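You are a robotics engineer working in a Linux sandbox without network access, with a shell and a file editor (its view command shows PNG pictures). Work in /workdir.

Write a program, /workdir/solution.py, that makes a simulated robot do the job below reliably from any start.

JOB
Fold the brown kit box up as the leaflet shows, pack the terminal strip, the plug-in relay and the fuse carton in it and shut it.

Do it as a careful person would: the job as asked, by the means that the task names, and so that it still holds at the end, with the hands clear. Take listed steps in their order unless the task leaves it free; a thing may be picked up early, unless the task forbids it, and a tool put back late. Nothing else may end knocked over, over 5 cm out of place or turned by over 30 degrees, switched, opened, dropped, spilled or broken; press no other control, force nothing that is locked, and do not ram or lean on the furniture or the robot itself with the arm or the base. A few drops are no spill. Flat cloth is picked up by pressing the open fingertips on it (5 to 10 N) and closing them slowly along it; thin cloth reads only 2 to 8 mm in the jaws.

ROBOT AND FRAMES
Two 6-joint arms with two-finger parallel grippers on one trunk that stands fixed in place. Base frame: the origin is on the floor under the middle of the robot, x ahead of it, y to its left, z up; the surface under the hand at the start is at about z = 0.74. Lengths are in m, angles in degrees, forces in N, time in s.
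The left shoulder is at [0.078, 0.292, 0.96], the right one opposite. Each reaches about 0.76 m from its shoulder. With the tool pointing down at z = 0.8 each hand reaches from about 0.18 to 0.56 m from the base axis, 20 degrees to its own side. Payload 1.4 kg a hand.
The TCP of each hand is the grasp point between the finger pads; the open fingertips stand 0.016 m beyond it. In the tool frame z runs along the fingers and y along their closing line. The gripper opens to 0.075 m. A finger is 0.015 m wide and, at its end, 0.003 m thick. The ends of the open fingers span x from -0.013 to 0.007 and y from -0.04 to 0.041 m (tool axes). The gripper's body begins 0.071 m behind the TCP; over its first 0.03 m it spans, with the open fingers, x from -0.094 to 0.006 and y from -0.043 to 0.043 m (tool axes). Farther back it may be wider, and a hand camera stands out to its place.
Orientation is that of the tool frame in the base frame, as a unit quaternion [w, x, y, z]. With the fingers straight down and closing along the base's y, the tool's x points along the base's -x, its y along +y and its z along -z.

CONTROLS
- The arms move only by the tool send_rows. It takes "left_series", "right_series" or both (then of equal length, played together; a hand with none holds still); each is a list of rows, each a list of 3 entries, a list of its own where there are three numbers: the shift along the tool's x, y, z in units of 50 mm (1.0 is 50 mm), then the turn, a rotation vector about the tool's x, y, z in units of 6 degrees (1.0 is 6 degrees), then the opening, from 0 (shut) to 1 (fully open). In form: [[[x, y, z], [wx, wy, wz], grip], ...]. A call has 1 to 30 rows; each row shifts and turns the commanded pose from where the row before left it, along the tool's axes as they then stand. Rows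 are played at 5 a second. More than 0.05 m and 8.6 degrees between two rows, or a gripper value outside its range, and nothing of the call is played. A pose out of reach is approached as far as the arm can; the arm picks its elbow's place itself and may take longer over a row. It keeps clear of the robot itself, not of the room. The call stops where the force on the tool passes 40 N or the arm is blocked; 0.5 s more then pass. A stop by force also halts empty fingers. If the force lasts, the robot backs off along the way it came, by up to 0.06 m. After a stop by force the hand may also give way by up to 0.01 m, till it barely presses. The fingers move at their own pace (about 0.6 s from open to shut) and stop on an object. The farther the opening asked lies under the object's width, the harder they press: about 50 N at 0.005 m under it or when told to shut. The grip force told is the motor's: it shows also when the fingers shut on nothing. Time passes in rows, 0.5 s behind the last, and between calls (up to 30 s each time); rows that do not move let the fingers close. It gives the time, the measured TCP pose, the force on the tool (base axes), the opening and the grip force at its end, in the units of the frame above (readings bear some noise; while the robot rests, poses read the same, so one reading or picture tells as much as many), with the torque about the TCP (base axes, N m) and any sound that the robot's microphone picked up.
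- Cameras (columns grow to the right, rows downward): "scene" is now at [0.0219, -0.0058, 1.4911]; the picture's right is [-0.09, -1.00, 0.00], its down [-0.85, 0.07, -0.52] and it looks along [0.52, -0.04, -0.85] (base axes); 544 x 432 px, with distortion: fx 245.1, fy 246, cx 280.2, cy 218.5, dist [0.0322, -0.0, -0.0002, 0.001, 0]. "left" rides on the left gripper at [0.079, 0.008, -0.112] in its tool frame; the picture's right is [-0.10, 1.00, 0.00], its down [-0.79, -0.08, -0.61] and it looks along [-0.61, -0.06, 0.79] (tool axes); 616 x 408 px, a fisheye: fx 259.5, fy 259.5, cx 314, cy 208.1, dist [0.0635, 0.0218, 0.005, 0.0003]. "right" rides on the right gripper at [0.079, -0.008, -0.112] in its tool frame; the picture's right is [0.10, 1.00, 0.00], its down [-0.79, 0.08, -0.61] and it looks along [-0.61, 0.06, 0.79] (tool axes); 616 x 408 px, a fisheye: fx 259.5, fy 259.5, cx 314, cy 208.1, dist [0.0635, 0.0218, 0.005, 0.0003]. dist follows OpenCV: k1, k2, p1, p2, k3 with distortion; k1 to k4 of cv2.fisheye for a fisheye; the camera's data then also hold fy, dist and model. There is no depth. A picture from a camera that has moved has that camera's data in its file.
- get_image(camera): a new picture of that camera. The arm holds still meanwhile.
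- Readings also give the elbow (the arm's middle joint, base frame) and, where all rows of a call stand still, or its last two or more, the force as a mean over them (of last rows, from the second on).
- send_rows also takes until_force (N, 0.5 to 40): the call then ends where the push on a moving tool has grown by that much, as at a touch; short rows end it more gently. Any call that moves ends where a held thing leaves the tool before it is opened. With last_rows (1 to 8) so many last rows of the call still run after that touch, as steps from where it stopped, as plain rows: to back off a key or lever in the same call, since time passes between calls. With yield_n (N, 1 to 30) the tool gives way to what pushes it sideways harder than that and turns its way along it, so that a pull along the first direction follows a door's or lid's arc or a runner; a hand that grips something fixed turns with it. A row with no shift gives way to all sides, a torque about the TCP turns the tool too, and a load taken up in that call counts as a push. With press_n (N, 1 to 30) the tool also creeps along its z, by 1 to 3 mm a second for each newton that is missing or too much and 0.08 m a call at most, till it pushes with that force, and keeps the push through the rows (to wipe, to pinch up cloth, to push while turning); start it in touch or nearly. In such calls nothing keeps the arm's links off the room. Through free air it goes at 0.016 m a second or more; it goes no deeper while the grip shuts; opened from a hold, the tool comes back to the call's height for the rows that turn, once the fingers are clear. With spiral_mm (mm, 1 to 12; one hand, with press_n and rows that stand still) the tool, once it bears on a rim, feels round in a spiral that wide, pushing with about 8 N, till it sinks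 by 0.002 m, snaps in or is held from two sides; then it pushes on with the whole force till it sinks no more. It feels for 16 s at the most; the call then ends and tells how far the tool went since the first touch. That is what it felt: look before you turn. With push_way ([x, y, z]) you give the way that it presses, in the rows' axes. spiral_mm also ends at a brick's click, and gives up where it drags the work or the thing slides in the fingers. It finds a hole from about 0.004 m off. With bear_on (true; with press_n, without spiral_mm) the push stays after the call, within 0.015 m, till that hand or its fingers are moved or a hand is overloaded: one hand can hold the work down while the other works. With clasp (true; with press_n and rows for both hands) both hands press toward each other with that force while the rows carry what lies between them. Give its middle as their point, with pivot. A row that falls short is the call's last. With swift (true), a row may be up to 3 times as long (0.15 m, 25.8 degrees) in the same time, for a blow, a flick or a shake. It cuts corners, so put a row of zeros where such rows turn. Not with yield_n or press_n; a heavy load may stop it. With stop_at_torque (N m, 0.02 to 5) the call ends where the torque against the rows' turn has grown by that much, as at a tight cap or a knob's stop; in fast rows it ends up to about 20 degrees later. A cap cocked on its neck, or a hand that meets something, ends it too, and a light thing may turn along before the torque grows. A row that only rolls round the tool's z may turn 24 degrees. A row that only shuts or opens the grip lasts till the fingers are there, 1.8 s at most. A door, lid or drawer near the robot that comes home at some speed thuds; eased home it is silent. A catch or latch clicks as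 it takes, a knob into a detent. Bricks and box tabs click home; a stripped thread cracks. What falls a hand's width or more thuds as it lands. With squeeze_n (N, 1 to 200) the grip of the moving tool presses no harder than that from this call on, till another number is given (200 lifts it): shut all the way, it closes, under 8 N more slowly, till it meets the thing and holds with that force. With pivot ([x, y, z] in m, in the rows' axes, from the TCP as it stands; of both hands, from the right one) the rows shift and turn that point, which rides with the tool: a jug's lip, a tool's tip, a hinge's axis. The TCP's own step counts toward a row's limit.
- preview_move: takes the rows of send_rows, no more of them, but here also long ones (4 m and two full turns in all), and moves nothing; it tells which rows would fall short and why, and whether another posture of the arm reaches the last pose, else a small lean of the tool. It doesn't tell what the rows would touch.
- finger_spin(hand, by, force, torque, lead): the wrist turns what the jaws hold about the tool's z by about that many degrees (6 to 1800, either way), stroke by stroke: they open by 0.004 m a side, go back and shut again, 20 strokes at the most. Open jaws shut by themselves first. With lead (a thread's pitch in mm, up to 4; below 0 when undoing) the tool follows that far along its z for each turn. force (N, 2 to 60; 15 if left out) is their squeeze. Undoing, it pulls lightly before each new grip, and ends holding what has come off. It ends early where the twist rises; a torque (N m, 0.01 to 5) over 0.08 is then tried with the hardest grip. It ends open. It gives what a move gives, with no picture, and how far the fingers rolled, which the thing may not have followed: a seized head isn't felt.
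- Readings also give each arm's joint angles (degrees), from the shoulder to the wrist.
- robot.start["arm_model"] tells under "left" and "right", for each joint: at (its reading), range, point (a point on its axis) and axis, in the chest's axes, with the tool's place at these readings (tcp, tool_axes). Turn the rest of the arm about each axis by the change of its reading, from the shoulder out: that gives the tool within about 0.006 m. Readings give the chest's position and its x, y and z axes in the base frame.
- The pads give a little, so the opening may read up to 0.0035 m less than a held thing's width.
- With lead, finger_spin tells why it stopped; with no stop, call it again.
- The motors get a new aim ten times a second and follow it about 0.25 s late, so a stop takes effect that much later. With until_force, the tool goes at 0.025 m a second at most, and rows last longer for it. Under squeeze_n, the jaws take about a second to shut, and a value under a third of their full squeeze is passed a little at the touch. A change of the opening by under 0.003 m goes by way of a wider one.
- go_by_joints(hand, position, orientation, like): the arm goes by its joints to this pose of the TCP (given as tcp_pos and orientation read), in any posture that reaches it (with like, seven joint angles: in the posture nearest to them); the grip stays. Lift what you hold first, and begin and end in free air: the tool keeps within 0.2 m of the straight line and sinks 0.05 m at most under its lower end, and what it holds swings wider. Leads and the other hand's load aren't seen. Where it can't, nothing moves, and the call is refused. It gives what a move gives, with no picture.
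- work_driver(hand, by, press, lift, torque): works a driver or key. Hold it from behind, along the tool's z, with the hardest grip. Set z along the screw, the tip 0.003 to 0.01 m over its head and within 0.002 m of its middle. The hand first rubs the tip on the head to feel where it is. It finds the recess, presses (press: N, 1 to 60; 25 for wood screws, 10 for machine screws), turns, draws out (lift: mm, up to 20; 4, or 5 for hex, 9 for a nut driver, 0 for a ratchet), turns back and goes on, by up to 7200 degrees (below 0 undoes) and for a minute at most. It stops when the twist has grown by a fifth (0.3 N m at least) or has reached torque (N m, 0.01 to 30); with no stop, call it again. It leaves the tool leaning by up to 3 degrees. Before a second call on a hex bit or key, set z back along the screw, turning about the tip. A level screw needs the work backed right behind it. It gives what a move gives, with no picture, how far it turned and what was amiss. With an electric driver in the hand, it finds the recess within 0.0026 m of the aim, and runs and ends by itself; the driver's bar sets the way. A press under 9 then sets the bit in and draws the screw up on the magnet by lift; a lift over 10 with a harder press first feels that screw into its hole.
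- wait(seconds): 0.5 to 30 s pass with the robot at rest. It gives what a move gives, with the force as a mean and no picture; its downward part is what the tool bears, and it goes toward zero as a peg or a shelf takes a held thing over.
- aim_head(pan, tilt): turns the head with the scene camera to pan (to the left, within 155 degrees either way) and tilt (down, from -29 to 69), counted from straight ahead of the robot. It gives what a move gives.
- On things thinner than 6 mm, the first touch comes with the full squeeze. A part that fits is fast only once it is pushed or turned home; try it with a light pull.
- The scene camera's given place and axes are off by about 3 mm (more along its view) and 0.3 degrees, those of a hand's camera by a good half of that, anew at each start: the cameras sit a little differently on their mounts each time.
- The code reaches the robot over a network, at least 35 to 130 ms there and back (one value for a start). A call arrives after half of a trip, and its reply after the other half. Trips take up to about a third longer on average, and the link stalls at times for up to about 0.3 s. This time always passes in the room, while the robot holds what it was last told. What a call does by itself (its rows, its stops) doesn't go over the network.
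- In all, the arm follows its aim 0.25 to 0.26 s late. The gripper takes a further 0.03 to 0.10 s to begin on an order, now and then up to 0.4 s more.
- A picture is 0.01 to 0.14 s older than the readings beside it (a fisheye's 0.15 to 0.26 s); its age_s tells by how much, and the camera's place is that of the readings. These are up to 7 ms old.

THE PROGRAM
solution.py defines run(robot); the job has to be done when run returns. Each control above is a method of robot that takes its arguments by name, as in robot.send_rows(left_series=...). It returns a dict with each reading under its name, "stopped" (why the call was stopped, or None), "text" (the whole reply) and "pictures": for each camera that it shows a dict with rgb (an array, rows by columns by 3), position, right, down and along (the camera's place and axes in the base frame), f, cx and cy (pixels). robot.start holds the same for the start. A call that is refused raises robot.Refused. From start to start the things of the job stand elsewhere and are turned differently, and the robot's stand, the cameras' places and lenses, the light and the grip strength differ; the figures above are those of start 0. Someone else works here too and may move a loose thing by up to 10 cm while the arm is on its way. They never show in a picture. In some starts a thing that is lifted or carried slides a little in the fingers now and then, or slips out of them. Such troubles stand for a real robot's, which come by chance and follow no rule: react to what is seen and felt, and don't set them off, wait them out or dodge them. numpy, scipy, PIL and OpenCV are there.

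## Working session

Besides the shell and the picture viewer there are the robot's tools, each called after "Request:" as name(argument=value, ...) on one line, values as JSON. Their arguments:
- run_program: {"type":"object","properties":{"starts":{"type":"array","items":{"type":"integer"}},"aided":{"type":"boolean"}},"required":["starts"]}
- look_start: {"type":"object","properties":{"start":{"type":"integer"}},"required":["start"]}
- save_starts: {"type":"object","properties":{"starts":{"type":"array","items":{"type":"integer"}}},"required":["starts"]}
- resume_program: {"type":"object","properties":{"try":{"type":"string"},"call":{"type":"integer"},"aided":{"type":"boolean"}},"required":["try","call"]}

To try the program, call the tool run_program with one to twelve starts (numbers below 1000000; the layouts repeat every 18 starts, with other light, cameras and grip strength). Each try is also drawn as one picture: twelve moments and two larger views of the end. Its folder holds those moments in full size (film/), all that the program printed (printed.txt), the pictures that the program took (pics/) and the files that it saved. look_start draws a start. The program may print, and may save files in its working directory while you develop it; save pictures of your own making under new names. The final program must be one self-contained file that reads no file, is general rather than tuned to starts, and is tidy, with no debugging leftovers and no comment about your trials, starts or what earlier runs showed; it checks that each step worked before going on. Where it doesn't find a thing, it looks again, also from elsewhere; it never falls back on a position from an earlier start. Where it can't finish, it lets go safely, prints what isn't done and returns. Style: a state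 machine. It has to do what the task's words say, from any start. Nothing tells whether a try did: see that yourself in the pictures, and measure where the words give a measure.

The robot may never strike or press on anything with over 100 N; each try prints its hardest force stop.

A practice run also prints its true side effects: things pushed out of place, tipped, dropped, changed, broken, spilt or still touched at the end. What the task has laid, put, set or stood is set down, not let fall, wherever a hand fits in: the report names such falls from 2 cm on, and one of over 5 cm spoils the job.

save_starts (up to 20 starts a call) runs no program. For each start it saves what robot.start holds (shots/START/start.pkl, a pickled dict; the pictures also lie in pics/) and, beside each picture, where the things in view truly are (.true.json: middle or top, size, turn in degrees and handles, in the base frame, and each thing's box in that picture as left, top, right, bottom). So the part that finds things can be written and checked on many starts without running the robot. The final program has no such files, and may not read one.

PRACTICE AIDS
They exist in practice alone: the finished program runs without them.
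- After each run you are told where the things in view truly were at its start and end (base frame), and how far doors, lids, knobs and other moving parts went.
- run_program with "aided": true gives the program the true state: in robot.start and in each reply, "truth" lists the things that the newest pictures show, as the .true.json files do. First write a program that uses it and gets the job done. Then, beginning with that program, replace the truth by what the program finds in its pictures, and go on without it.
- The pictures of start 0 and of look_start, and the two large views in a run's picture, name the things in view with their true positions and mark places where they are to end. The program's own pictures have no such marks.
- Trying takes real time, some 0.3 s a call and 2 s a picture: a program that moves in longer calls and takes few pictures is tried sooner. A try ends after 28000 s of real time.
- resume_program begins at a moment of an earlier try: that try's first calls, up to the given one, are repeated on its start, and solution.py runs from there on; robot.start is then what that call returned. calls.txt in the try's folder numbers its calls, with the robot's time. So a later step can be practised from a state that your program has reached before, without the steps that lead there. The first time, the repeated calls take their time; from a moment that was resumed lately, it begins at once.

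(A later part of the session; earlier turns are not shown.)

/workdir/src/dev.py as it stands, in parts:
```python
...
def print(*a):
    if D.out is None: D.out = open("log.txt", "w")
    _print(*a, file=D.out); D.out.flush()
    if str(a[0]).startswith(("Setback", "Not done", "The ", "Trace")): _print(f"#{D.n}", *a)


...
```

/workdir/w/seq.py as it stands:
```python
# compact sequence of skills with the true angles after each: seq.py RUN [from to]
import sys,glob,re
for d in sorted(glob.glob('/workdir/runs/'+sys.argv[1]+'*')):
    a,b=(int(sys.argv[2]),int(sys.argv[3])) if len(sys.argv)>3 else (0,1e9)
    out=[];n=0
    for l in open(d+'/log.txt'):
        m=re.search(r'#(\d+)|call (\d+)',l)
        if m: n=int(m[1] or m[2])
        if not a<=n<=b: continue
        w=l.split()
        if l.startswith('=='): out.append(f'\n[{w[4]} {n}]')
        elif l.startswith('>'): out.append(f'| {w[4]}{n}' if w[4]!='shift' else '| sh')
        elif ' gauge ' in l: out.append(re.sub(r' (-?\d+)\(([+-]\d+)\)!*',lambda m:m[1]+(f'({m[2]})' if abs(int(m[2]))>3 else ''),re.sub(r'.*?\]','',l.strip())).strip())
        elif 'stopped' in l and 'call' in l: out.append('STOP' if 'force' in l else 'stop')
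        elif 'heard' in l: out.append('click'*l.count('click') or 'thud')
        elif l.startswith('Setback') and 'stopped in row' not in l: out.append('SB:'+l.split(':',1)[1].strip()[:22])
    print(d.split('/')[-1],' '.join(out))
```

```bash
cd /workdir && cat w/pri.py; cat w/calls.py; python3 w/calls.py 068_start29 94 110; python3 w/calls.py 068_start29 135 150;  python3 w/calls.py 068_start32 164 180; python3 w/calls.py 068_start30 176 194
```

```text
# every prise: panel, per call angle/gap/grip/Fz, height of both fingertips
import pickle,sys,glob,numpy as np
for d in sorted(glob.glob('/workdir/runs/'+sys.argv[1]+'*')):
    C=pickle.load(open(d+'/calls.pkl','rb'));runs=[];T={}
    for c in C:
        T={**T,**c['true']};c['T']=T
        if c['where'][0]=='prise':
            if not runs or c['n']-runs[-1][-1]['n']>4: runs.append([])
            runs[-1].append(c)
    k=0
    for r in runs:
        if r[0]['where'][1]!=sys.argv[2] or len(r)<3: continue
        h='left' if r[0]['near']>0 else 'right';m=np.array([r[0]['near'],1,1])
        r=[c for c in r if c[h]['force'][2]>6];k+=1
        if k>int(sys.argv[3]) or not r: continue
        def tips(c):
            T=np.linalg.inv(c['box'])@c[h]['tool'];g=c[h]['gap'];P=sorted([(T@[0,s*g/2,16,1])[:3]*m for s in (1,-1)],key=lambda p:p[1])
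            return f"v{P[0][1]:.0f},{P[1][1]:.0f} z{P[0][2]:.0f},{P[1][2]:.0f}"
        print(d[-2:],r[0]['n'],tips(r[0]),'>',tips(r[1]) if len(r)>1 else '',' | '.join(f"{c['T']['front']:.0f},{c['T']['top']:.0f},{c['T']['inner']:.0f} g{c[h]['gap']:.0f}/{c[h]['grip']:.0f}" for c in r[1:]))
import pickle,sys,glob,numpy as np
np.set_printoptions(suppress=True, linewidth=250, precision=1)
d=sorted(glob.glob('/workdir/runs/'+sys.argv[1]+'*'))[-1];C=pickle.load(open(d+'/calls.pkl','rb'));a,b=int(sys.argv[2]),int(sys.argv[3]);opt=sys.argv[4] if len(sys.argv)>4 else ''
last=None;told={}
f=lambda v,p=0:','.join(f'{x:.{p}f}' for x in v)
for c in C:
    if a<=c['n']<=b and (c['where'][0]!='wait' or c['where'][1]!='picture'):
        out=''
        for h in('left','right'):
            r=c[h]
            if last and np.allclose(r['qcmd'],last[h]['qcmd'],atol=1e-3) and r['gapcmd']==last[h]['gapcmd'] and not (opt.count('a') or c['where'][0]=='wait' and r['load'][:3].any()): continue
            tip=np.r_[r['load'][3:] if r['load'][3:].any() else [0,0,16],1];B=np.linalg.inv(c['box']);m=np.array([c['near'] or 1,1,1])
            at=(B@r['tool']@tip)[:3]*m;aim=(B@r['aim']@tip)[:3]*m
            out+=f" {h[0]} [{f(at)}] off[{f(at-aim)}] g{r['gap']:.0f}/{r['grip']:.0f} F[{f(B[:3,:3]@np.array(r['force'])*m)}]"
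            if 'q' in opt: out+=f" q[{f(r['q'])}] dq[{f(r['q']-r['qaim'],1)}] c[{f(r['qcmd']-r['qaim'],1)}]"
        ch={k:round(v) for k,v in c['true'].items() if abs(v-told.get(k,0))>1.5};told.update(ch)
        print(f"#{c['n']} {'<'.join(w[:7] for w in c['where'][:2] if w!='go')}{out}",' '.join(f'{k}={v}' for k,v in ch.items()),c['heard'] or '',(c['stop'] or '')[:50])
    last=c
#95 prise<raise_p l [-72,-29,29] off[-1,1,1] g75/0 F[-0,-0,-0]   
#96 settle<look l [-71,-29,28] off[1,1,-0] g75/0 F[1,-0,-0]   
#99 prise<raise_p l [-70,-28,10] off[-2,2,1] g75/0 F[0,1,1]   
#100 settle<prise l [-67,-31,9] off[2,-1,-0] g75/0 F[-1,-0,0]   
#101 settle<prise l [-67,-29,8] off[1,1,-1] g75/0 F[-4,1,-1]   
#102 settle<prise l [-67,-30,7] off[2,0,-2] g75/0 F[-1,-0,-0]   
#103 settle<prise l [-68,-30,9] off[1,0,0] g75/0 F[1,-0,-1]   
#104 prise<raise_p l [-86,-29,-3] off[-1,1,-5] g74/0 F[5,-1,18]   
#105 prise<raise_p l [-86,-27,-5] off[-3,3,-7] g63/15 F[-4,0,18]   
#106 prise<raise_p l [-75,-27,-4] off[-0,3,-7] g63/13 F[-5,1,18] s-=8  
#107 prise<raise_p l [-73,-27,-3] off[1,3,-6] g62/10 F[-5,2,15] s-=16  
#108 prise<raise_p l [-68,-28,-4] off[6,2,-7] g48/0 F[-2,3,15] s-=4  
#109 prise<raise_p l [-73,-29,62] off[-1,1,2] g75/0 F[2,-1,-0]   
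#136 prise<raise_p l [-70,-31,35] off[1,-1,0] g75/0 F[4,-3,0] s-=8  
#137 settle<look l [-71,-29,34] off[0,1,-0] g75/0 F[1,-2,1]   
#140 prise<raise_p l [-67,-31,8] off[1,-1,-2] g75/0 F[-0,-0,1]   
#141 settle<prise l [-70,-29,8] off[-2,1,-1] g75/0 F[-0,0,-1]   
#142 settle<prise l [-68,-29,11] off[0,1,1] g75/0 F[-0,-1,-2]   
#143 settle<prise l [-69,-30,10] off[-1,0,1] g75/0 F[-1,2,-1]   
#144 settle<prise l [-67,-30,9] off[1,0,-0] g75/0 F[-2,2,-1]   
#145 prise<raise_p l [-86,-29,-3] off[-2,1,-5] g74/0 F[1,1,17]   
#146 prise<raise_p l [-86,-27,-5] off[-3,3,-7] g63/7 F[-3,0,18]   
#147 prise<raise_p l [-75,-27,-4] off[-1,3,-7] g56/11 F[-1,-1,14] s-=14  
#148 prise<raise_p l [-74,-28,-3] off[0,2,-7] g56/8 F[-5,2,13] s-=22  
#149 prise<raise_p l [-68,-28,-5] off[6,2,-9] g40/0 F[-3,1,8] s-=9  
#150 prise<raise_p l [-72,-30,60] off[0,0,-0] g75/0 F[6,-3,0]   
#165 prise<raise_p l [-70,-31,36] off[1,-1,1] g75/0 F[4,-2,1] s-=9  
#166 settle<look l [-72,-29,35] off[-1,1,-1] g75/0 F[2,-3,0]   
#169 prise<raise_p l [-67,-31,9] off[1,-1,0] g75/0 F[1,-0,1]   
#170 settle<prise l [-66,-31,7] off[2,-1,-2] g75/0 F[-2,1,-0]   
#171 settle<prise l [-69,-31,10] off[-2,-1,1] g75/0 F[2,-0,-1]   
#172 settle<prise l [-67,-30,8] off[1,0,-1] g75/0 F[-4,1,-1]   
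#173 settle<prise l [-67,-31,8] off[1,-1,-1] g75/0 F[5,-2,2]   
#174 prise<raise_p l [-85,-29,1] off[-1,1,-1] g74/0 F[5,-1,19]   
#175 prise<raise_p l [-86,-27,-1] off[-3,3,-3] g63/8 F[-4,1,21]   
#176 prise<raise_p l [-75,-27,-0] off[-1,3,-3] g60/15 F[-2,1,20] s-=19  
#177 prise<raise_p l [-74,-27,0] off[-1,3,-3] g59/6 F[-4,2,17] s-=29  
#178 prise<raise_p l [-73,-27,1] off[0,3,-3] g58/6 F[-4,1,15] s-=38  
#179 prise<raise_p l [-73,-27,0] off[1,3,-4] g56/5 F[-4,1,13] s-=45  
#180 prise<raise_p l [-72,-28,-1] off[1,2,-5] g50/2 F[-3,0,9] s-=42  
#177 prise<raise_p l [-71,-30,37] off[-1,-0,1] g75/0 F[4,-3,0] s-=10  
#180 prise<raise_p l [-68,-29,8] off[-0,1,-1] g75/0 F[1,-1,0]   
#181 settle<prise l [-69,-30,8] off[-2,-0,-1] g75/0 F[-2,2,0]   
#182 settle<prise l [-66,-30,9] off[2,0,-0] g75/0 F[-2,2,-0]   
#183 settle<prise l [-67,-30,9] off[1,-0,-1] g75/0 F[1,-1,-0]   
#184 settle<prise l [-67,-31,9] off[1,-1,-0] g75/0 F[0,1,-0]   
#185 prise<raise_p l [-84,-29,-0] off[-1,1,-2] g74/0 F[4,-1,17]   
#186 prise<raise_p l [-85,-28,-2] off[-3,2,-4] g62/17 F[-5,1,19]   
#187 prise<raise_p l [-74,-27,-1] off[0,3,-5] g61/8 F[-4,1,19] s-=19  
#188 prise<raise_p l [-73,-27,-1] off[1,3,-4] g60/7 F[-4,1,17] s-=30  
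#189 prise<raise_p l [-72,-28,-0] off[3,2,-4] g59/6 F[-5,1,14] s-=39  
#190 prise<raise_p l [-72,-28,-1] off[3,2,-5] g54/5 F[-5,1,11] s-=44  
#191 prise<raise_p l [-72,-28,-1] off[2,2,-5] g52/5 F[-4,1,10] s-=49  
#192 prise<raise_p l [-75,-28,63] off[-3,2,3] g75/0 F[0,-0,-0] s-=21  
```

```bash
cd /workdir && python3 w/calls.py 068_start24 300 322 q | cut -c1-230;  python3 w/calls.py 068_start24 339 356 | cut -c1-230; python3 w/calls.py 068_start24 247 262 q | cut -c1-230
```

```text
#301 take_ed<clamp l [136,-26,40] off[-6,4,-1] g46/0 F[-2,1,-1] q[46,13,138,3,84,-53] dq[-0.5,0.7,-0.1,-1.8,-0.6,-0.4] c[0.3,-1.0,0.1,-0.1,0.3,0.5] s+=18  
#302 settle<look l [140,-29,39] off[-1,1,-2] g46/0 F[-2,0,-0] q[46,12,138,4,85,-53] dq[0.1,0.3,0.4,-1.3,0.2,0.2] c[0.5,-1.4,0.1,1.6,0.6,0.7]   
#303 settle<look l [140,-27,41] off[-2,3,1] g46/0 F[0,-1,-1] q[46,12,138,4,85,-53] dq[0.1,-0.0,0.2,-1.1,-0.2,-0.3] c[0.5,-1.5,-0.9,1.6,-0.4,-0.1]   
#304 settle<look l [138,-28,42] off[-4,2,1] g46/0 F[0,1,-2] q[46,12,138,4,85,-53] dq[-0.2,-0.1,0.2,-1.2,-0.0,-0.1] c[-0.1,-1.5,-0.9,1.6,0.6,0.6]   
#305 settle<look l [138,-27,42] off[-3,3,2] g46/0 F[1,-0,-0] q[46,12,138,4,85,-53] dq[-0.0,-0.1,0.0,-1.0,0.1,0.1] c[0.4,-1.5,-1.1,1.6,0.6,0.7]   
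#308 take_ed<clamp l [138,-28,3] off[-4,2,-4] g46/0 F[0,-0,2] q[47,20,141,-7,85,-52] dq[-0.2,1.1,0.2,-2.3,0.2,-0.1] c[0.4,0.5,0.1,-0.1,0.6,0.7] back=2 s+=7  
#309 settle<take_ed l [137,-26,8] off[-5,4,1] g46/0 F[-0,-2,-1] q[47,19,140,-5,85,-52] dq[-0.2,0.2,-0.4,-0.8,-0.1,-0.0] c[0.5,-1.5,-1.1,1.6,-0.3,0.7] back=0  
#310 settle<take_ed l [137,-26,8] off[-4,4,2] g45/0 F[-1,-0,0] q[47,19,140,-5,85,-52] dq[-0.1,0.1,-0.4,-0.6,-0.1,-0.1] c[0.6,-1.6,0.1,1.6,-0.3,0.7]   
#311 settle<take_ed l [137,-26,8] off[-4,4,2] g45/0 F[-1,2,0] q[47,19,140,-6,85,-52] dq[-0.1,-0.1,0.0,-1.3,-0.1,-0.0] c[0.6,-1.6,0.3,1.6,-0.3,0.8]   
#312 settle<take_ed l [137,-26,8] off[-4,4,2] g45/0 F[-1,-0,0] q[47,19,140,-6,85,-52] dq[-0.1,-0.1,0.0,-1.3,-0.1,-0.0] c[0.7,-1.6,0.3,1.6,-0.2,0.8]   
#313 take_ed<clamp l [133,-29,2] off[-1,1,-0] g32/0 F[3,-3,11] q[47,20,141,-7,85,-52] dq[-0.1,0.2,0.2,-0.8,-0.2,0.0] c[-0.1,0.7,0.7,1.2,-0.4,0.0] back=2  
#314 clamp<raise_p l [89,-31,31] off[0,-1,-4] g1/0 F[2,-1,-0] q[36,30,111,33,69,-59] dq[0.1,0.4,0.5,-0.9,0.4,-0.0] c[-0.1,0.6,-0.5,1.6,0.1,-0.1] back=0 s+=14  
#315 wait<clamp l [89,-31,31] off[0,-1,-4] g1/0 F[2,-1,-1] q[35,30,111,33,69,-59] dq[-0.0,0.4,0.6,-1.0,0.3,-0.1] c[-0.1,0.6,-0.5,1.6,0.1,-0.1]   
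#316 clamp<raise_p l [111,-28,28] off[-1,2,-2] g1/0 F[-2,1,0] q[46,16,138,-1,84,-53] dq[0.0,0.4,0.8,-2.3,-0.3,0.1] c[0.7,-1.3,0.5,0.4,0.4,0.9]   
#317 clamp<raise_p l [124,-29,75] off[-3,1,-0] g46/0 F[0,-0,-1] q[45,7,133,13,84,-54] dq[-0.2,-0.2,0.7,-1.5,-0.1,-0.3] c[-0.1,-1.6,-0.8,1.6,0.5,-0.1]   
#320 travel<gauge l [-24,-59,95] off[1,1,3] g0/0 F[3,1,0] q[25,39,79,53,70,-73] dq[0.1,-1.1,1.2,-0.8,-0.4,-0.2] c[-0.1,0.1,-0.8,1.6,-0.3,-0.1] s-=87 fe-=-13  
#340 take_ed<clamp l [138,-26,33] off[-4,4,-4] g42/0 F[-0,-1,2] s+=14  
#341 settle<look l [139,-25,39] off[-4,5,1] g42/0 F[-0,0,-2]   
#342 settle<look l [140,-27,37] off[-2,3,-1] g42/0 F[-1,1,-1]   
#343 settle<look l [138,-27,39] off[-5,3,1] g42/0 F[0,-0,-1]   
#344 settle<look l [140,-29,37] off[-2,1,-1] g42/0 F[-2,1,-1]   
#347 take_ed<clamp l [137,-26,5] off[-5,4,-2] g42/0 F[-1,-1,3] back=2 s+=8  
#348 settle<take_ed l [138,-26,7] off[-5,4,-0] g42/0 F[-2,2,0]   
#349 settle<take_ed l [136,-25,8] off[-6,5,1] g42/0 F[0,-1,-1]   
#350 settle<take_ed l [137,-25,8] off[-6,5,2] g42/0 F[-1,1,-0]   
#351 settle<take_ed l [137,-25,8] off[-6,5,2] g42/0 F[-2,2,0]   
#352 take_ed<clamp l [131,-27,2] off[-3,3,-0] g27/0 F[4,-2,14] s+=6  
#353 clamp<raise_p l [99,-31,32] off[2,-1,-6] g0/6 F[1,-1,-0] back=0 s+=14  
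#354 wait<clamp l [99,-31,33] off[2,-1,-6] g0/6 F[2,-2,-0]   
#355 clamp<raise_p l [118,-28,24] off[0,2,-5] g0/6 F[-1,0,2]   
#356 clamp<raise_p l [129,-27,76] off[-4,3,1] g45/0 F[-1,1,-2]   
#248 prise<raise_p l [71,-30,36] off[0,0,0] g75/0 F[-1,0,1] q[51,29,113,35,92,-45] dq[-0.1,-0.1,0.0,0.0,-0.3,-0.4] c[0.3,0.9,0.1,-0.2,0.3,0.4] s+=10 s-=88  
#251 prise<raise_p l [70,-30,9] off[2,0,-0] g75/0 F[-1,1,0] q[51,34,114,30,92,-45] dq[0.1,0.1,-0.1,0.4,-0.2,0.0] c[0.3,0.9,0.1,-0.2,0.3,0.4]   
#252 settle<prise l [68,-32,8] off[0,-2,-2] g75/0 F[-0,0,0] q[51,34,114,30,92,-45] dq[-0.2,0.3,-0.2,0.3,-0.2,0.0] c[-0.3,0.9,0.1,-0.3,0.4,0.4]   
#253 settle<prise l [68,-29,8] off[0,1,-1] g75/0 F[-1,1,-1] q[51,34,114,30,92,-45] dq[0.0,0.2,0.1,-0.3,-0.2,0.1] c[0.2,-0.5,0.3,-0.5,0.5,0.4]   
#254 settle<prise l [68,-31,9] off[0,-1,-0] g75/0 F[-1,-0,0] q[51,33,114,30,92,-45] dq[0.1,-0.1,0.2,-0.1,0.2,0.1] c[0.2,-0.6,0.2,0.1,0.6,0.3]   
#255 prise<raise_p l [87,-29,-1] off[3,1,-3] g74/0 F[-4,-0,19] q[51,34,115,28,91,-45] dq[-0.3,-0.1,0.5,-0.4,-1.6,-0.7] c[0.2,4.8,3.1,-0.3,-7.4,0.7]   
#256 prise<raise_p l [88,-31,-2] off[5,-1,-4] g63/10 F[3,0,21] q[51,36,113,31,91,-45] dq[0.2,0.7,0.0,0.3,-0.8,0.1] c[-0.5,5.9,1.8,-2.7,-4.5,0.1]   
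#257 prise<raise_p l [76,-31,-2] off[3,-1,-5] g63/7 F[4,-1,21] q[48,39,106,39,86,-48] dq[0.3,0.6,0.6,-1.0,0.2,0.1] c[-0.5,6.0,1.7,-4.7,-4.0,-1.0] s+=19  
#258 prise<raise_p l [76,-30,-3] off[2,-0,-6] g58/10 F[4,-0,20] q[45,43,98,48,81,-51] dq[0.3,0.5,0.9,-1.4,0.3,0.1] c[-0.5,6.1,1.5,-8.0,-1.7,-1.8] s+=27  
#259 prise<raise_p l [79,-33,0] off[6,-3,-4] g54/0 F[-1,1,0] q[43,48,90,59,77,-55] dq[0.5,0.5,0.5,0.2,0.4,0.1] c[-0.5,6.1,1.3,-11.2,-0.0,-2.4] s+=13  stopped in row 3 (left hand): the force on the too
#260 withdra<run l [113,-31,14] off[4,2,3] g74/0 F[1,-1,4] q[43,48,90,60,76,-54] dq[0.1,-0.0,-0.3,1.0,-1.0,0.2] c[-0.2,0.7,-0.7,0.1,-0.3,-0.1]   
#261 withdra<run r [57,265,116] off[-0,1,1] g74/0 F[-2,0,-1] q[15,9,120,49,75,-76] dq[-0.2,-0.2,0.0,0.1,-0.1,-0.1] c[-0.3,-0.8,0.1,0.3,-0.5,-0.3]   
#262 travel<withdra l [84,-27,73] off[-3,3,-6] g74/0 F[0,0,0] q[41,45,78,73,77,-57] dq[0.2,0.2,0.6,-2.0,0.2,-0.2] c[-0.2,-0.6,-0.7,0.1,0.6,-0.1]   
```

```bash
cd /workdir && cat src/world.py | head -150
```

```text
# ---------------------------------------------------------------- what is known of the box, the arms and the cameras

TABLE_Z = 740.0
HANDS = ("left", "right")
BOX, HEAD = slice(0, 3), slice(3, 9)
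OFFSET = {"left": slice(9, 15), "right": slice(15, 21)}
PLAY = {"left": slice(21, 27), "right": slice(27, 33)}
MOUNT = {"left": slice(33, 36), "right": slice(36, 39)}
CREASE = {name: 39 + i for i, name in enumerate(CREASES)}
PLAY_SPREAD = np.array([0.25, 0.2, 0.3, 0.35, 0.3, 0.3])


class World:
    """A Kalman filter over the box's place, its crease angles and the errors of the arms and cameras."""

    def __init__(self, start):
        self.chains = {hand: Chain(start, hand) for hand in HANDS}
        self.mounts = {hand: inverse(read_pose(start, hand)) @ Picture(start["pictures"][hand]).pose for hand in HANDS}
        self.x = np.zeros(39 + len(CREASES))
        spread = np.full(len(self.x), 0.05)
        spread[HEAD] = [0.3, 0.3, 0.3, 4, 4, 5]
        for hand in HANDS:
            spread[OFFSET[hand]] = [0.8, 1.0, 1.5, 2.5, 2.5, 2.5]
            spread[PLAY[hand]] = PLAY_SPREAD
            spread[MOUNT[hand]] = [1.0, 1.0, 0.5]
        self.cov = np.diag(spread ** 2)

    def reset(self, index, value, spread):
        self.x[index] = value
        self.cov[index, :] = self.cov[:, index] = 0
        k = np.arange(len(self.x))[index]
        self.cov[k, k] = np.square(spread)

    def loosen(self, shift, yaw):
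        """Allow for the box having moved."""
        self.cov[BOX, BOX] += np.diag(np.square([shift, shift, yaw]))

    def expect(self, name, angle, spread=0.05):
        self.reset(CREASE[name], angle, spread)

    def doubt(self, names, spread):
        """Allow for creases having turned."""
        for name in names:
            self.cov[CREASE[name], CREASE[name]] += spread ** 2

    def angle(self, name):
        return self.x[CREASE[name]]

    def angles(self, x=None):
        return {name: (self.x if x is None else x)[i] for name, i in CREASE.items()}

    def box(self, x=None):
        a, b, yaw = (self.x if x is None else x)[BOX]
        return frame(turn(Z, yaw), (a, b, TABLE_Z))

    def offset(self, hand, x=None):
        """How far an arm's joints truly stand from their readings."""
        x = self.x if x is None else x
        return x[OFFSET[hand]] + x[PLAY[hand]]

    def error(self, hand, q, x=None):
        """The rigid map from the pose that is read at joint angles q to the true pose."""
        chain = self.chains[hand]
        return chain.links(q + self.offset(hand, x))[2] @ inverse(chain.links(q)[2])

    def tool(self, hand, reply, x=None):
        return self.error(hand, np.array(reply[hand + "_joint angles"])[JOINTS], x) @ read_pose(reply, hand)

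    def eye(self, camera, picture, reply, x=None):
        """A camera's true pose in the base frame."""
        x = self.x if x is None else x
        if camera == "scene":
            return picture.pose @ frame(from_rotvec(x[HEAD][:3]), x[HEAD][3:])
        q = np.array(reply[camera + "_joint angles"])[JOINTS]
        return self.error(camera, q, x) @ shifted(picture.pose, read_pose(reply, camera)[:3, :3] @ x[MOUNT[camera]])

    def hide_arms(self, camera, picture, reply):
        eye = self.eye(camera, picture, reply)
        blot(picture, eye, [TRUNK], 1)
        for hand in HANDS:
            parts = hand_parts(1000 * reply[hand + "_finger_gap"])
            if hand == camera:
                blot(picture, self.mounts[hand], parts, 4)
                continue
            tool = self.tool(hand, reply)
            joints = self.chains[hand].links(np.array(reply[hand + "_joint angles"])[JOINTS])[0]
            cube = box_points(*[(-30, 30)] * 3)
            parts = [apply(tool, part) for part in parts + CAMERA_PARTS]
            parts += [np.vstack([a + cube, b + cube]) for a, b in zip(joints[1:4], joints[2:5])]
            blot(picture, eye, parts, 3)

    def measure(self, views, guesses):
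        """Set some creases to the guess that the views bear out best, and refine it."""
        support = lambda guess: sum(view.support({**self.angles(), **guess}) for view in views)
        best = max(guesses, key=support)
        for span in (6, 2) if len(best) > 1 else (3,):
            for name in list(best):
                best = max(({**best, name: best[name] + span * step} for step in sorted(np.linspace(-1, 1, 9), key=abs)), key=support)
        for name, angle in best.items():
            self.expect(name, angle, 0.8)

    def track(self, camera, picture, reply, reaches=(12, 8, 5, 3, 3), skip=()):
        """Fit the state to a picture's edges, but for the panels that ride on the creases to skip.
        Gives the share of the model's edges that it found."""
        if camera != "scene":
            self.reset(PLAY[camera], 0, PLAY_SPREAD)
        own = [HEAD] if camera == "scene" else [OFFSET[camera], PLAY[camera], MOUNT[camera]]
        rigid = np.concatenate([np.arange(len(self.x))[s] for s in [BOX] + own])
        prior = np.linalg.inv(self.cov)
        x = self.x.copy()
        for reach in reaches:
            eye = inverse(self.box(x)) @ self.eye(camera, picture, reply, x)
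            edges = visible_edges(picture, eye, self.angles(x))
            normals, offsets, strengths, seen = find_edges(picture, eye, edges, reach)
            seen &= ~riding(skip)[EDGE_PANEL[edges["k"]]]
            k = seen & (strengths > 6)
            points, offsets, panel = edges["points"][k], offsets[k], EDGE_PANEL[edges["k"][k]]
            local = apply(inverse(eye), points)
            slope = np.stack([np.sum((picture.pixels(local + 0.1 * a) - picture.pixels(local)) * normals[k], 1) * 10 for a in np.eye(3)], 1)
            J = np.zeros((len(points), len(x)))
            for i in rigid:
                y = x.copy()
                y[i] += 0.01
                moved = apply(inverse(self.eye(camera, picture, reply, y)) @ self.box(y), points)
                J[:, i] = np.sum((moved - local) * slope, 1) * 100
            for name, i in CREASE.items():
                parent, (u, v), axis, _ = PANELS[name]
                F = edges["frames"][parent]
                motion = np.radians(np.cross(F[:3, :3] @ axis, points - apply(F, [u, v, CARD / 2]))) @ eye[:3, :3]
                J[:, i] = np.sum(motion * slope, 1) * CARRIES[name][panel]
            step = np.zeros(len(x))
            for _ in range(6):
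                misses = offsets - J @ step
                weights = 1 / (1 + (4 * misses / reach) ** 2) / (0.5 * reach) ** 2
                information = J.T @ (J * weights[:, None]) + prior
                step = np.linalg.solve(information, J.T @ (weights * offsets) + prior @ (self.x - x))
            x += step
        self.x, self.cov = x, np.linalg.inv(information)
        return np.sum(abs(misses) < 1.2) / max(seen.sum(), 1)
```

```bash
cd /workdir && grep -ln go_by_joints ex/* old/* old/*/* src/* w/* 2>/dev/null; grep -l go_by_joints runs/*/calls.txt | head; cat > w/bias.py <<'E'
# mean q - qcmd in free air between stops
import pickle,sys,glob,numpy as np
np.set_printoptions(suppress=True, linewidth=250, precision=1)
for d in sorted(glob.glob('/workdir/runs/'+sys.argv[1]+'*')):
    C=pickle.load(open(d+'/calls.pkl','rb'));seg={'left':[],'right':[]};n0=0;print(d[-11:])
    for c in C+[dict(stop='end',n=9999)]:
        if c['n']>int(sys.argv[2]) and c['n']!=9999: continue
        if c['stop']:
            if len(seg['left'])>8: print('  ',n0,c['n'],*[np.median(seg[h],0) for h in seg if seg[h]],c['stop'][17:60])
            seg={'left':[],'right':[]};n0=c['n'];continue
        for h in seg:
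            if not c[h]['load'][:3].any(): seg[h].append(c[h]['q']-c[h]['qcmd'])
E
python3 w/bias.py 068 700 | head -70; grep -n "stopped" runs/068_start24*/calls.txt | head -3; sed -n 258,261p runs/068_start24*/calls.txt | cut -c1-300
```

```text
old/src6/rig.py
runs/005_start1/calls.txt
runs/006_start1/calls.txt
runs/007_start1/calls.txt
runs/008_start1/calls.txt
runs/009_start1/calls.txt
runs/010_start1/calls.txt
runs/011_start1/calls.txt
runs/012_start1/calls.txt
runs/013_start1/calls.txt
runs/014_start1/calls.txt
068_start18
   0 327 [ 0.1 -0.1  0.2 -0.1  0.1  0.1] [ 0.1  0.8 -0.5 -0.2  0.2  0.2] (left hand): the force on the tool passed i
   327 352 [-0.4 -0.1  1.9 -2.8 -0.4 -0.5] [-0.   0.4  0.  -0.3  0.6  0.5] (left hand): the force on the tool passed i
   352 383 [ 0.  -0.6  0.2 -0.2  0.4  0.1] [-0.3 -0.   0.3 -0.3  1.2  0.6]  (left hand): the held thing left the tool;
   383 572 [ 0.1  0.7 -0.2  0.2  0.2  0.2] [-0.3  0.7  0.  -0.5  1.4  0.6] (left hand): the held thing left the tool; 
   572 9999 [-0.2  0.1  1.5 -2.9 -1.2  0.6] [-0.4  1.9 -0.2 -0.8  1.   0.7] 
068_start20
   0 9999 [ 0.   0.5 -0.2  0.1  0.3  0.2] [ 0.3  0.3  0.2 -0.3  0.4  0.5] 
068_start21
   0 636 [-0.2  0.2  0.4 -0.1 -0.  -0.3] [ 0.1  0.5 -0.2 -0.2  0.   0.1] (left hand): the held thing left the tool; 
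   636 9999 [ 0.1  0.1  1.2 -2.5 -0.8  0.9] [ 0.1 -0.2  0.4 -0.5 -0.5  0.5] 
068_start23
   0 398 [ 0.  -0.5  0.2 -0.   0.3 -0.1] [-0.   0.6 -0.2 -0.2  0.2  0.2] (left hand): the force on the tool passed i
   398 527 [-0.1 -0.3  1.4 -1.9 -0.1 -0.2] [-0.1 -0.3  0.2 -0.7  0.7  0.6] (left hand): the force on the tool passed i
   527 635 [-0.2  0.3  1.5 -1.5 -1.1  0. ] [ 0.1  1.1 -0.4 -0.8  0.9  1.1] (left hand): the force on the tool passed i
   635 661 [ 0.1 -0.4  0.8 -0.3  0.1  0. ] [-0.1  0.6 -0.2 -0.2  1.   1.4] (left hand): the force on the tool passed i
   661 9999 [-0.  -0.5  0.7 -0.6  0.1 -0.3] [-0.2 -0.1  0.3 -0.2  1.4  1.7] 
068_start24
   0 259 [ 0.1  0.3  0.2 -0.2  0.2 -0.2] [ 0.2  0.3 -0.1 -0.1  0.3  0.4] (left hand): the force on the tool passed i
   259 507 [-0.2  1.   0.8 -2.4 -0.4 -0.4] [ 0.1  0.4  0.  -0.1  0.6  0.8] (left hand): the held thing left the tool; 
   507 9999 [ 0.3  0.6 -0.4  0.1  0.4  0.4] [ 0.1  1.2 -0.4 -0.2  0.4  0.8] 
068_start25
   0 9999 [-0.1  0.3 -0.4  0.2  0.1 -0.2] [ 0.1  0.6 -0.2 -0.1  0.3  0.2] 
068_start27
   0 540 [-0.  -0.1  0.3 -0.2  0.2  0.2] [ 0.1  0.3 -0.2 -0.1  0.3  0.4] (left hand): the held thing left the tool; 
   540 9999 [-0.2  0.6 -0.  -0.5  0.1  0.1] [ -2.9  -3.4  -2.3  -0.5 -10.2  -0.5] 
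068_start28
   0 122 [ 0.2  0.4  0.4 -0.4  0.4  0.1] [-0.1  0.7 -0.4 -0.1  0.3 -0.1] (left hand): the force on the tool passed i
   122 553 [-0.   0.4  0.9 -1.4 -0.7  0.2] [ 0.1  0.9 -0.4 -0.4  0.5  0. ] (left hand): the held thing left the tool; 
   553 9999 [ 0.   0.4 -0.5  0.1  0.3  0.3] [-2.9 -2.9 -1.3 -4.  -9.8 -3. ] 
068_start29
   0 9999 [-0.1  0.1  0.7 -0.6  0.   0. ] [ 0.   0.3  0.1 -0.4  0.2  0.3] 
068_start30
   0 9999 [-0.1 -0.   0.4 -0.3  0.4  0.2] [ 0.1  0.2  0.  -0.2  0.2  0.1] 
068_start32
   0 255 [-0.1  0.3  0.3 -0.3  0.3  0.1] [ 0.2  0.7 -0.3 -0.4  0.3  0.4] (left hand): the force on the tool passed i
   255 306 [ 0.  -0.2  0.9 -1.7 -0.5 -0. ] [-0.2  0.1  0.1  0.1  0.5  0.6] (left hand): the force on the tool passed i
   306 581 [ 0.  -0.1 -0.1 -0.3  0.4  0.2] [-0.4  0.2 -0.2  0.5  0.3  0.7] (left hand): the held thing left the tool; 
   587 9999 [ 0.1  0.7 -0.3 -0.3 -0.3  0.3] [ -3.8  -4.   -0.8  -3.4 -10.7   1.3] 
068_start35
   0 662 [ 0.1 -0.1  0.4 -0.   0.4  0.4] [-0.   0.9  0.6 -0.6  0.3 -0. ] (right hand): the held thing left the tool;
   662 689 [ 0.   0.4 -0.3  0.2 -0.1  0. ] [ 0.1  0.3  1.6 -3.2 -1.7  0.9] (right hand): the held thing left the tool;
258 382.0 s send_rows
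259 383.6 s send_rows
260 385.0 s send_rows
261 386.4 s send_rows
```

```bash
cd /workdir && grep -n -B8 -A10 go_by_joints old/src6/rig.py; grep -h go_by_joints runs/014_start1/calls.txt | head -3; grep -ih "joints" runs/00[5-9]_start1/printed.txt | head -5; python3 - <<'E'
import pickle,glob
C=pickle.load(open(glob.glob('runs/068_start24*')[0]+'/calls.pkl','rb'))
print([c['stop'] for c in C if c['stop']][:3])
E
```

```text
52-
53-    def joints_for(self, hand, pose):
54-        """The joint readings at which the tool truly has this pose."""
55-        return self.world.chains[hand].solve(pose)[0] - self.world.x[OFFSET[hand]] - self.world.x[PLAY[hand]]
56-
57-    def by_joints(self, hand, pose):
58-        arm, reading = self.arms[hand], self.world.chains[hand].links(self.joints_for(hand, pose))[2]
59-        x, y, z, w = Rotation.from_matrix(reading[:3, :3]).as_quat()
60:        self.reply = self.robot.go_by_joints(hand=hand, position=(reading[:3, 3] / 1000).tolist(), orientation=[w, x, y, z])
61-        arm.command, arm.aim, arm.load = reading, pose, NO_LOAD
62-
63-    def commands(self, hand, path):
64-        """The commanded poses and openings that take a hand along a list of (pose, gap, load)."""
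65-        arm, chain = self.arms[hand], self.world.chains[hand]
66-        commands, last = [], self.joints(hand)
67-        for pose, gap, load in path:
68-            q = self.joints_for(hand, pose)
69-            moves = abs(q - last) > 0.08
70-            arm.way, last = np.where(moves, np.sign(q - last), arm.way), np.where(moves, q, last)
1 1.4 s go_by_joints
2 2.8 s go_by_joints
['stopped in row 3 (left hand): the force on the tool passed its limit at 40 N (the readings are from after the stop); the commanded pose is now the measured one', 'stopped in row 3 (left hand): the held thing left the tool; the commanded pose is now the measured one']
```

```bash
cd /workdir && python3 w/seq.py 068_start30 536 900; for s in 30 20 23 28 32; do n=$(grep -m1 scoop runs/068_start$s*/log.txt | sed 's/> #\([0-9]*\).*/\1/'); echo "== $s $n"; python3 w/calls.py 068_start$s $n $((n+34)) | grep "scoop" | grep -v "settle\|brace\|leave\|lift" | cut -c1-150 | tail -6; done
```

```text
068_start30 
[lid_creases 536] | sh | prise550 w-10 | prise568 w-20 | clamp591 w-42 | clamp607 w-91 | prise630 w+14 | prise646 w+24 | clamp666 w+57 | clamp684 w+71 | stroke703 w+97 | prise718 flap16(-5) | prise735 flap32 | clamp753 flap54 
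[back_wall 770] | scoop770 lid27(-27) | scoop793 SB:the box is not where i  
[back_wall 825] | sh SB:the box is not where i lid25 
[back_wall 842] | sh SB:the box is not where i  
[back_wall 859] | sh SB:the box is not where i lid16(+11) 
[back_wall 877] | sh SB:the box is not where i lid18 
[back_wall 898] | sh
== 30 770
#782 scoop<back_wa r [25,218,162] off[-0,2,0] g0/39 F[2,1,0] lid=24 flap=57  
#784 scoop<back_wa r [27,36,193] off[2,1,-2] g0/39 F[3,2,-0] lid=79  
#785 wait<scoop l [20,-74,50] off[1,-1,-2] g51/0 F[-3,0,9] r [27,35,194] off[2,0,-2] g0/39 F[2,2,1] back=6 be-=92  
#786 scoop<back_wa r [27,306,151] off[2,1,-1] g0/40 F[3,-2,0] lid=27 flap=54  
#794 __init_<scoop l [19,-111,124] off[-1,-1,2] g50/0 F[-2,-0,-0]   
#803 scoop<back_wa r [25,346,71] off[0,1,-1] g0/40 F[-4,1,-0]   
== 20 821
#830 scoop<back_wa r [26,346,71] off[1,1,-0] g0/15 F[-2,1,-1] be+=93  
#835 scoop<back_wa r [25,317,12] off[-0,1,1] g0/15 F[3,-3,2]   
#837 scoop<back_wa r [24,218,163] off[-1,3,1] g0/15 F[0,2,-0] lid=15 flap=65  
#839 scoop<back_wa r [24,31,209] off[-1,-4,14] g0/15 F[3,1,2] flap=70  
#840 wait<scoop l [19,-73,53] off[-0,-0,0] g50/0 F[1,-1,14] r [24,30,209] off[-1,-5,14] g0/15 F[2,1,3] lid=12  
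#841 scoop<back_wa r [25,306,153] off[0,0,1] g0/15 F[3,-2,0] lid=0 flap=54  
== 23 2965
#2980 scoop<back_wa r [29,345,69] off[4,0,-2] g0/22 F[1,-1,1]   
#2985 scoop<back_wa r [26,316,12] off[1,-0,1] g0/22 F[2,-1,2] fe+=90  
#2986 scoop<back_wa r [27,218,163] off[2,2,1] g0/22 F[2,2,-0] lid=18 flap=60  
#2988 scoop<back_wa r [27,33,205] off[2,-2,9] g0/22 F[5,2,-0] lid=22  
#2989 wait<scoop l [20,-75,50] off[2,-1,-2] g50/0 F[-2,0,11] r [26,31,205] off[1,-4,9] g0/22 F[3,1,1] back=84 lid=20  
#2990 scoop<back_wa r [25,306,152] off[0,0,1] g0/22 F[3,-2,0] lid=8 flap=53  
== 28 1802
#1811 scoop<back_wa r [25,344,71] off[-0,-1,-1] g0/15 F[0,-0,0]   
#1814 scoop<back_wa r [23,314,12] off[-2,-2,0] g0/16 F[3,-2,1] fe+=90  
#1817 scoop<back_wa r [23,219,163] off[-2,3,1] g0/16 F[-1,2,1] lid=15 flap=64  
#1819 scoop<back_wa r [24,30,208] off[-1,-5,12] g0/16 F[4,2,1] flap=67  
#1820 wait<scoop l [19,-74,53] off[1,-0,0] g50/0 F[1,-0,12] r [23,30,208] off[-2,-6,12] g0/15 F[1,1,2] back=90 lid=11  
#1821 scoop<back_wa r [25,306,151] off[-0,1,-1] g0/15 F[4,-3,0] lid=0 flap=53  
== 32 1068
#1082 scoop<back_wa r [26,344,72] off[1,-1,0] g0/39 F[0,-0,-0]   
#1088 scoop<back_wa r [22,315,13] off[-3,-1,2] g0/39 F[3,-2,2] fe+=90  
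#1091 scoop<back_wa r [23,215,166] off[-2,-1,4] g0/40 F[-1,2,0] lid=15 flap=60  
#1093 scoop<back_wa r [24,27,207] off[-1,-9,11] g0/39 F[2,2,2] back=90 flap=63  
#1094 wait<scoop l [19,-74,51] off[-0,-0,-1] g50/0 F[3,-1,13] r [23,26,207] off[-2,-9,11] g0/40 F[2,1,3]   
#1095 scoop<back_wa r [25,305,151] off[0,-1,-1] g0/39 F[3,-2,-1] lid=0 flap=53  
```

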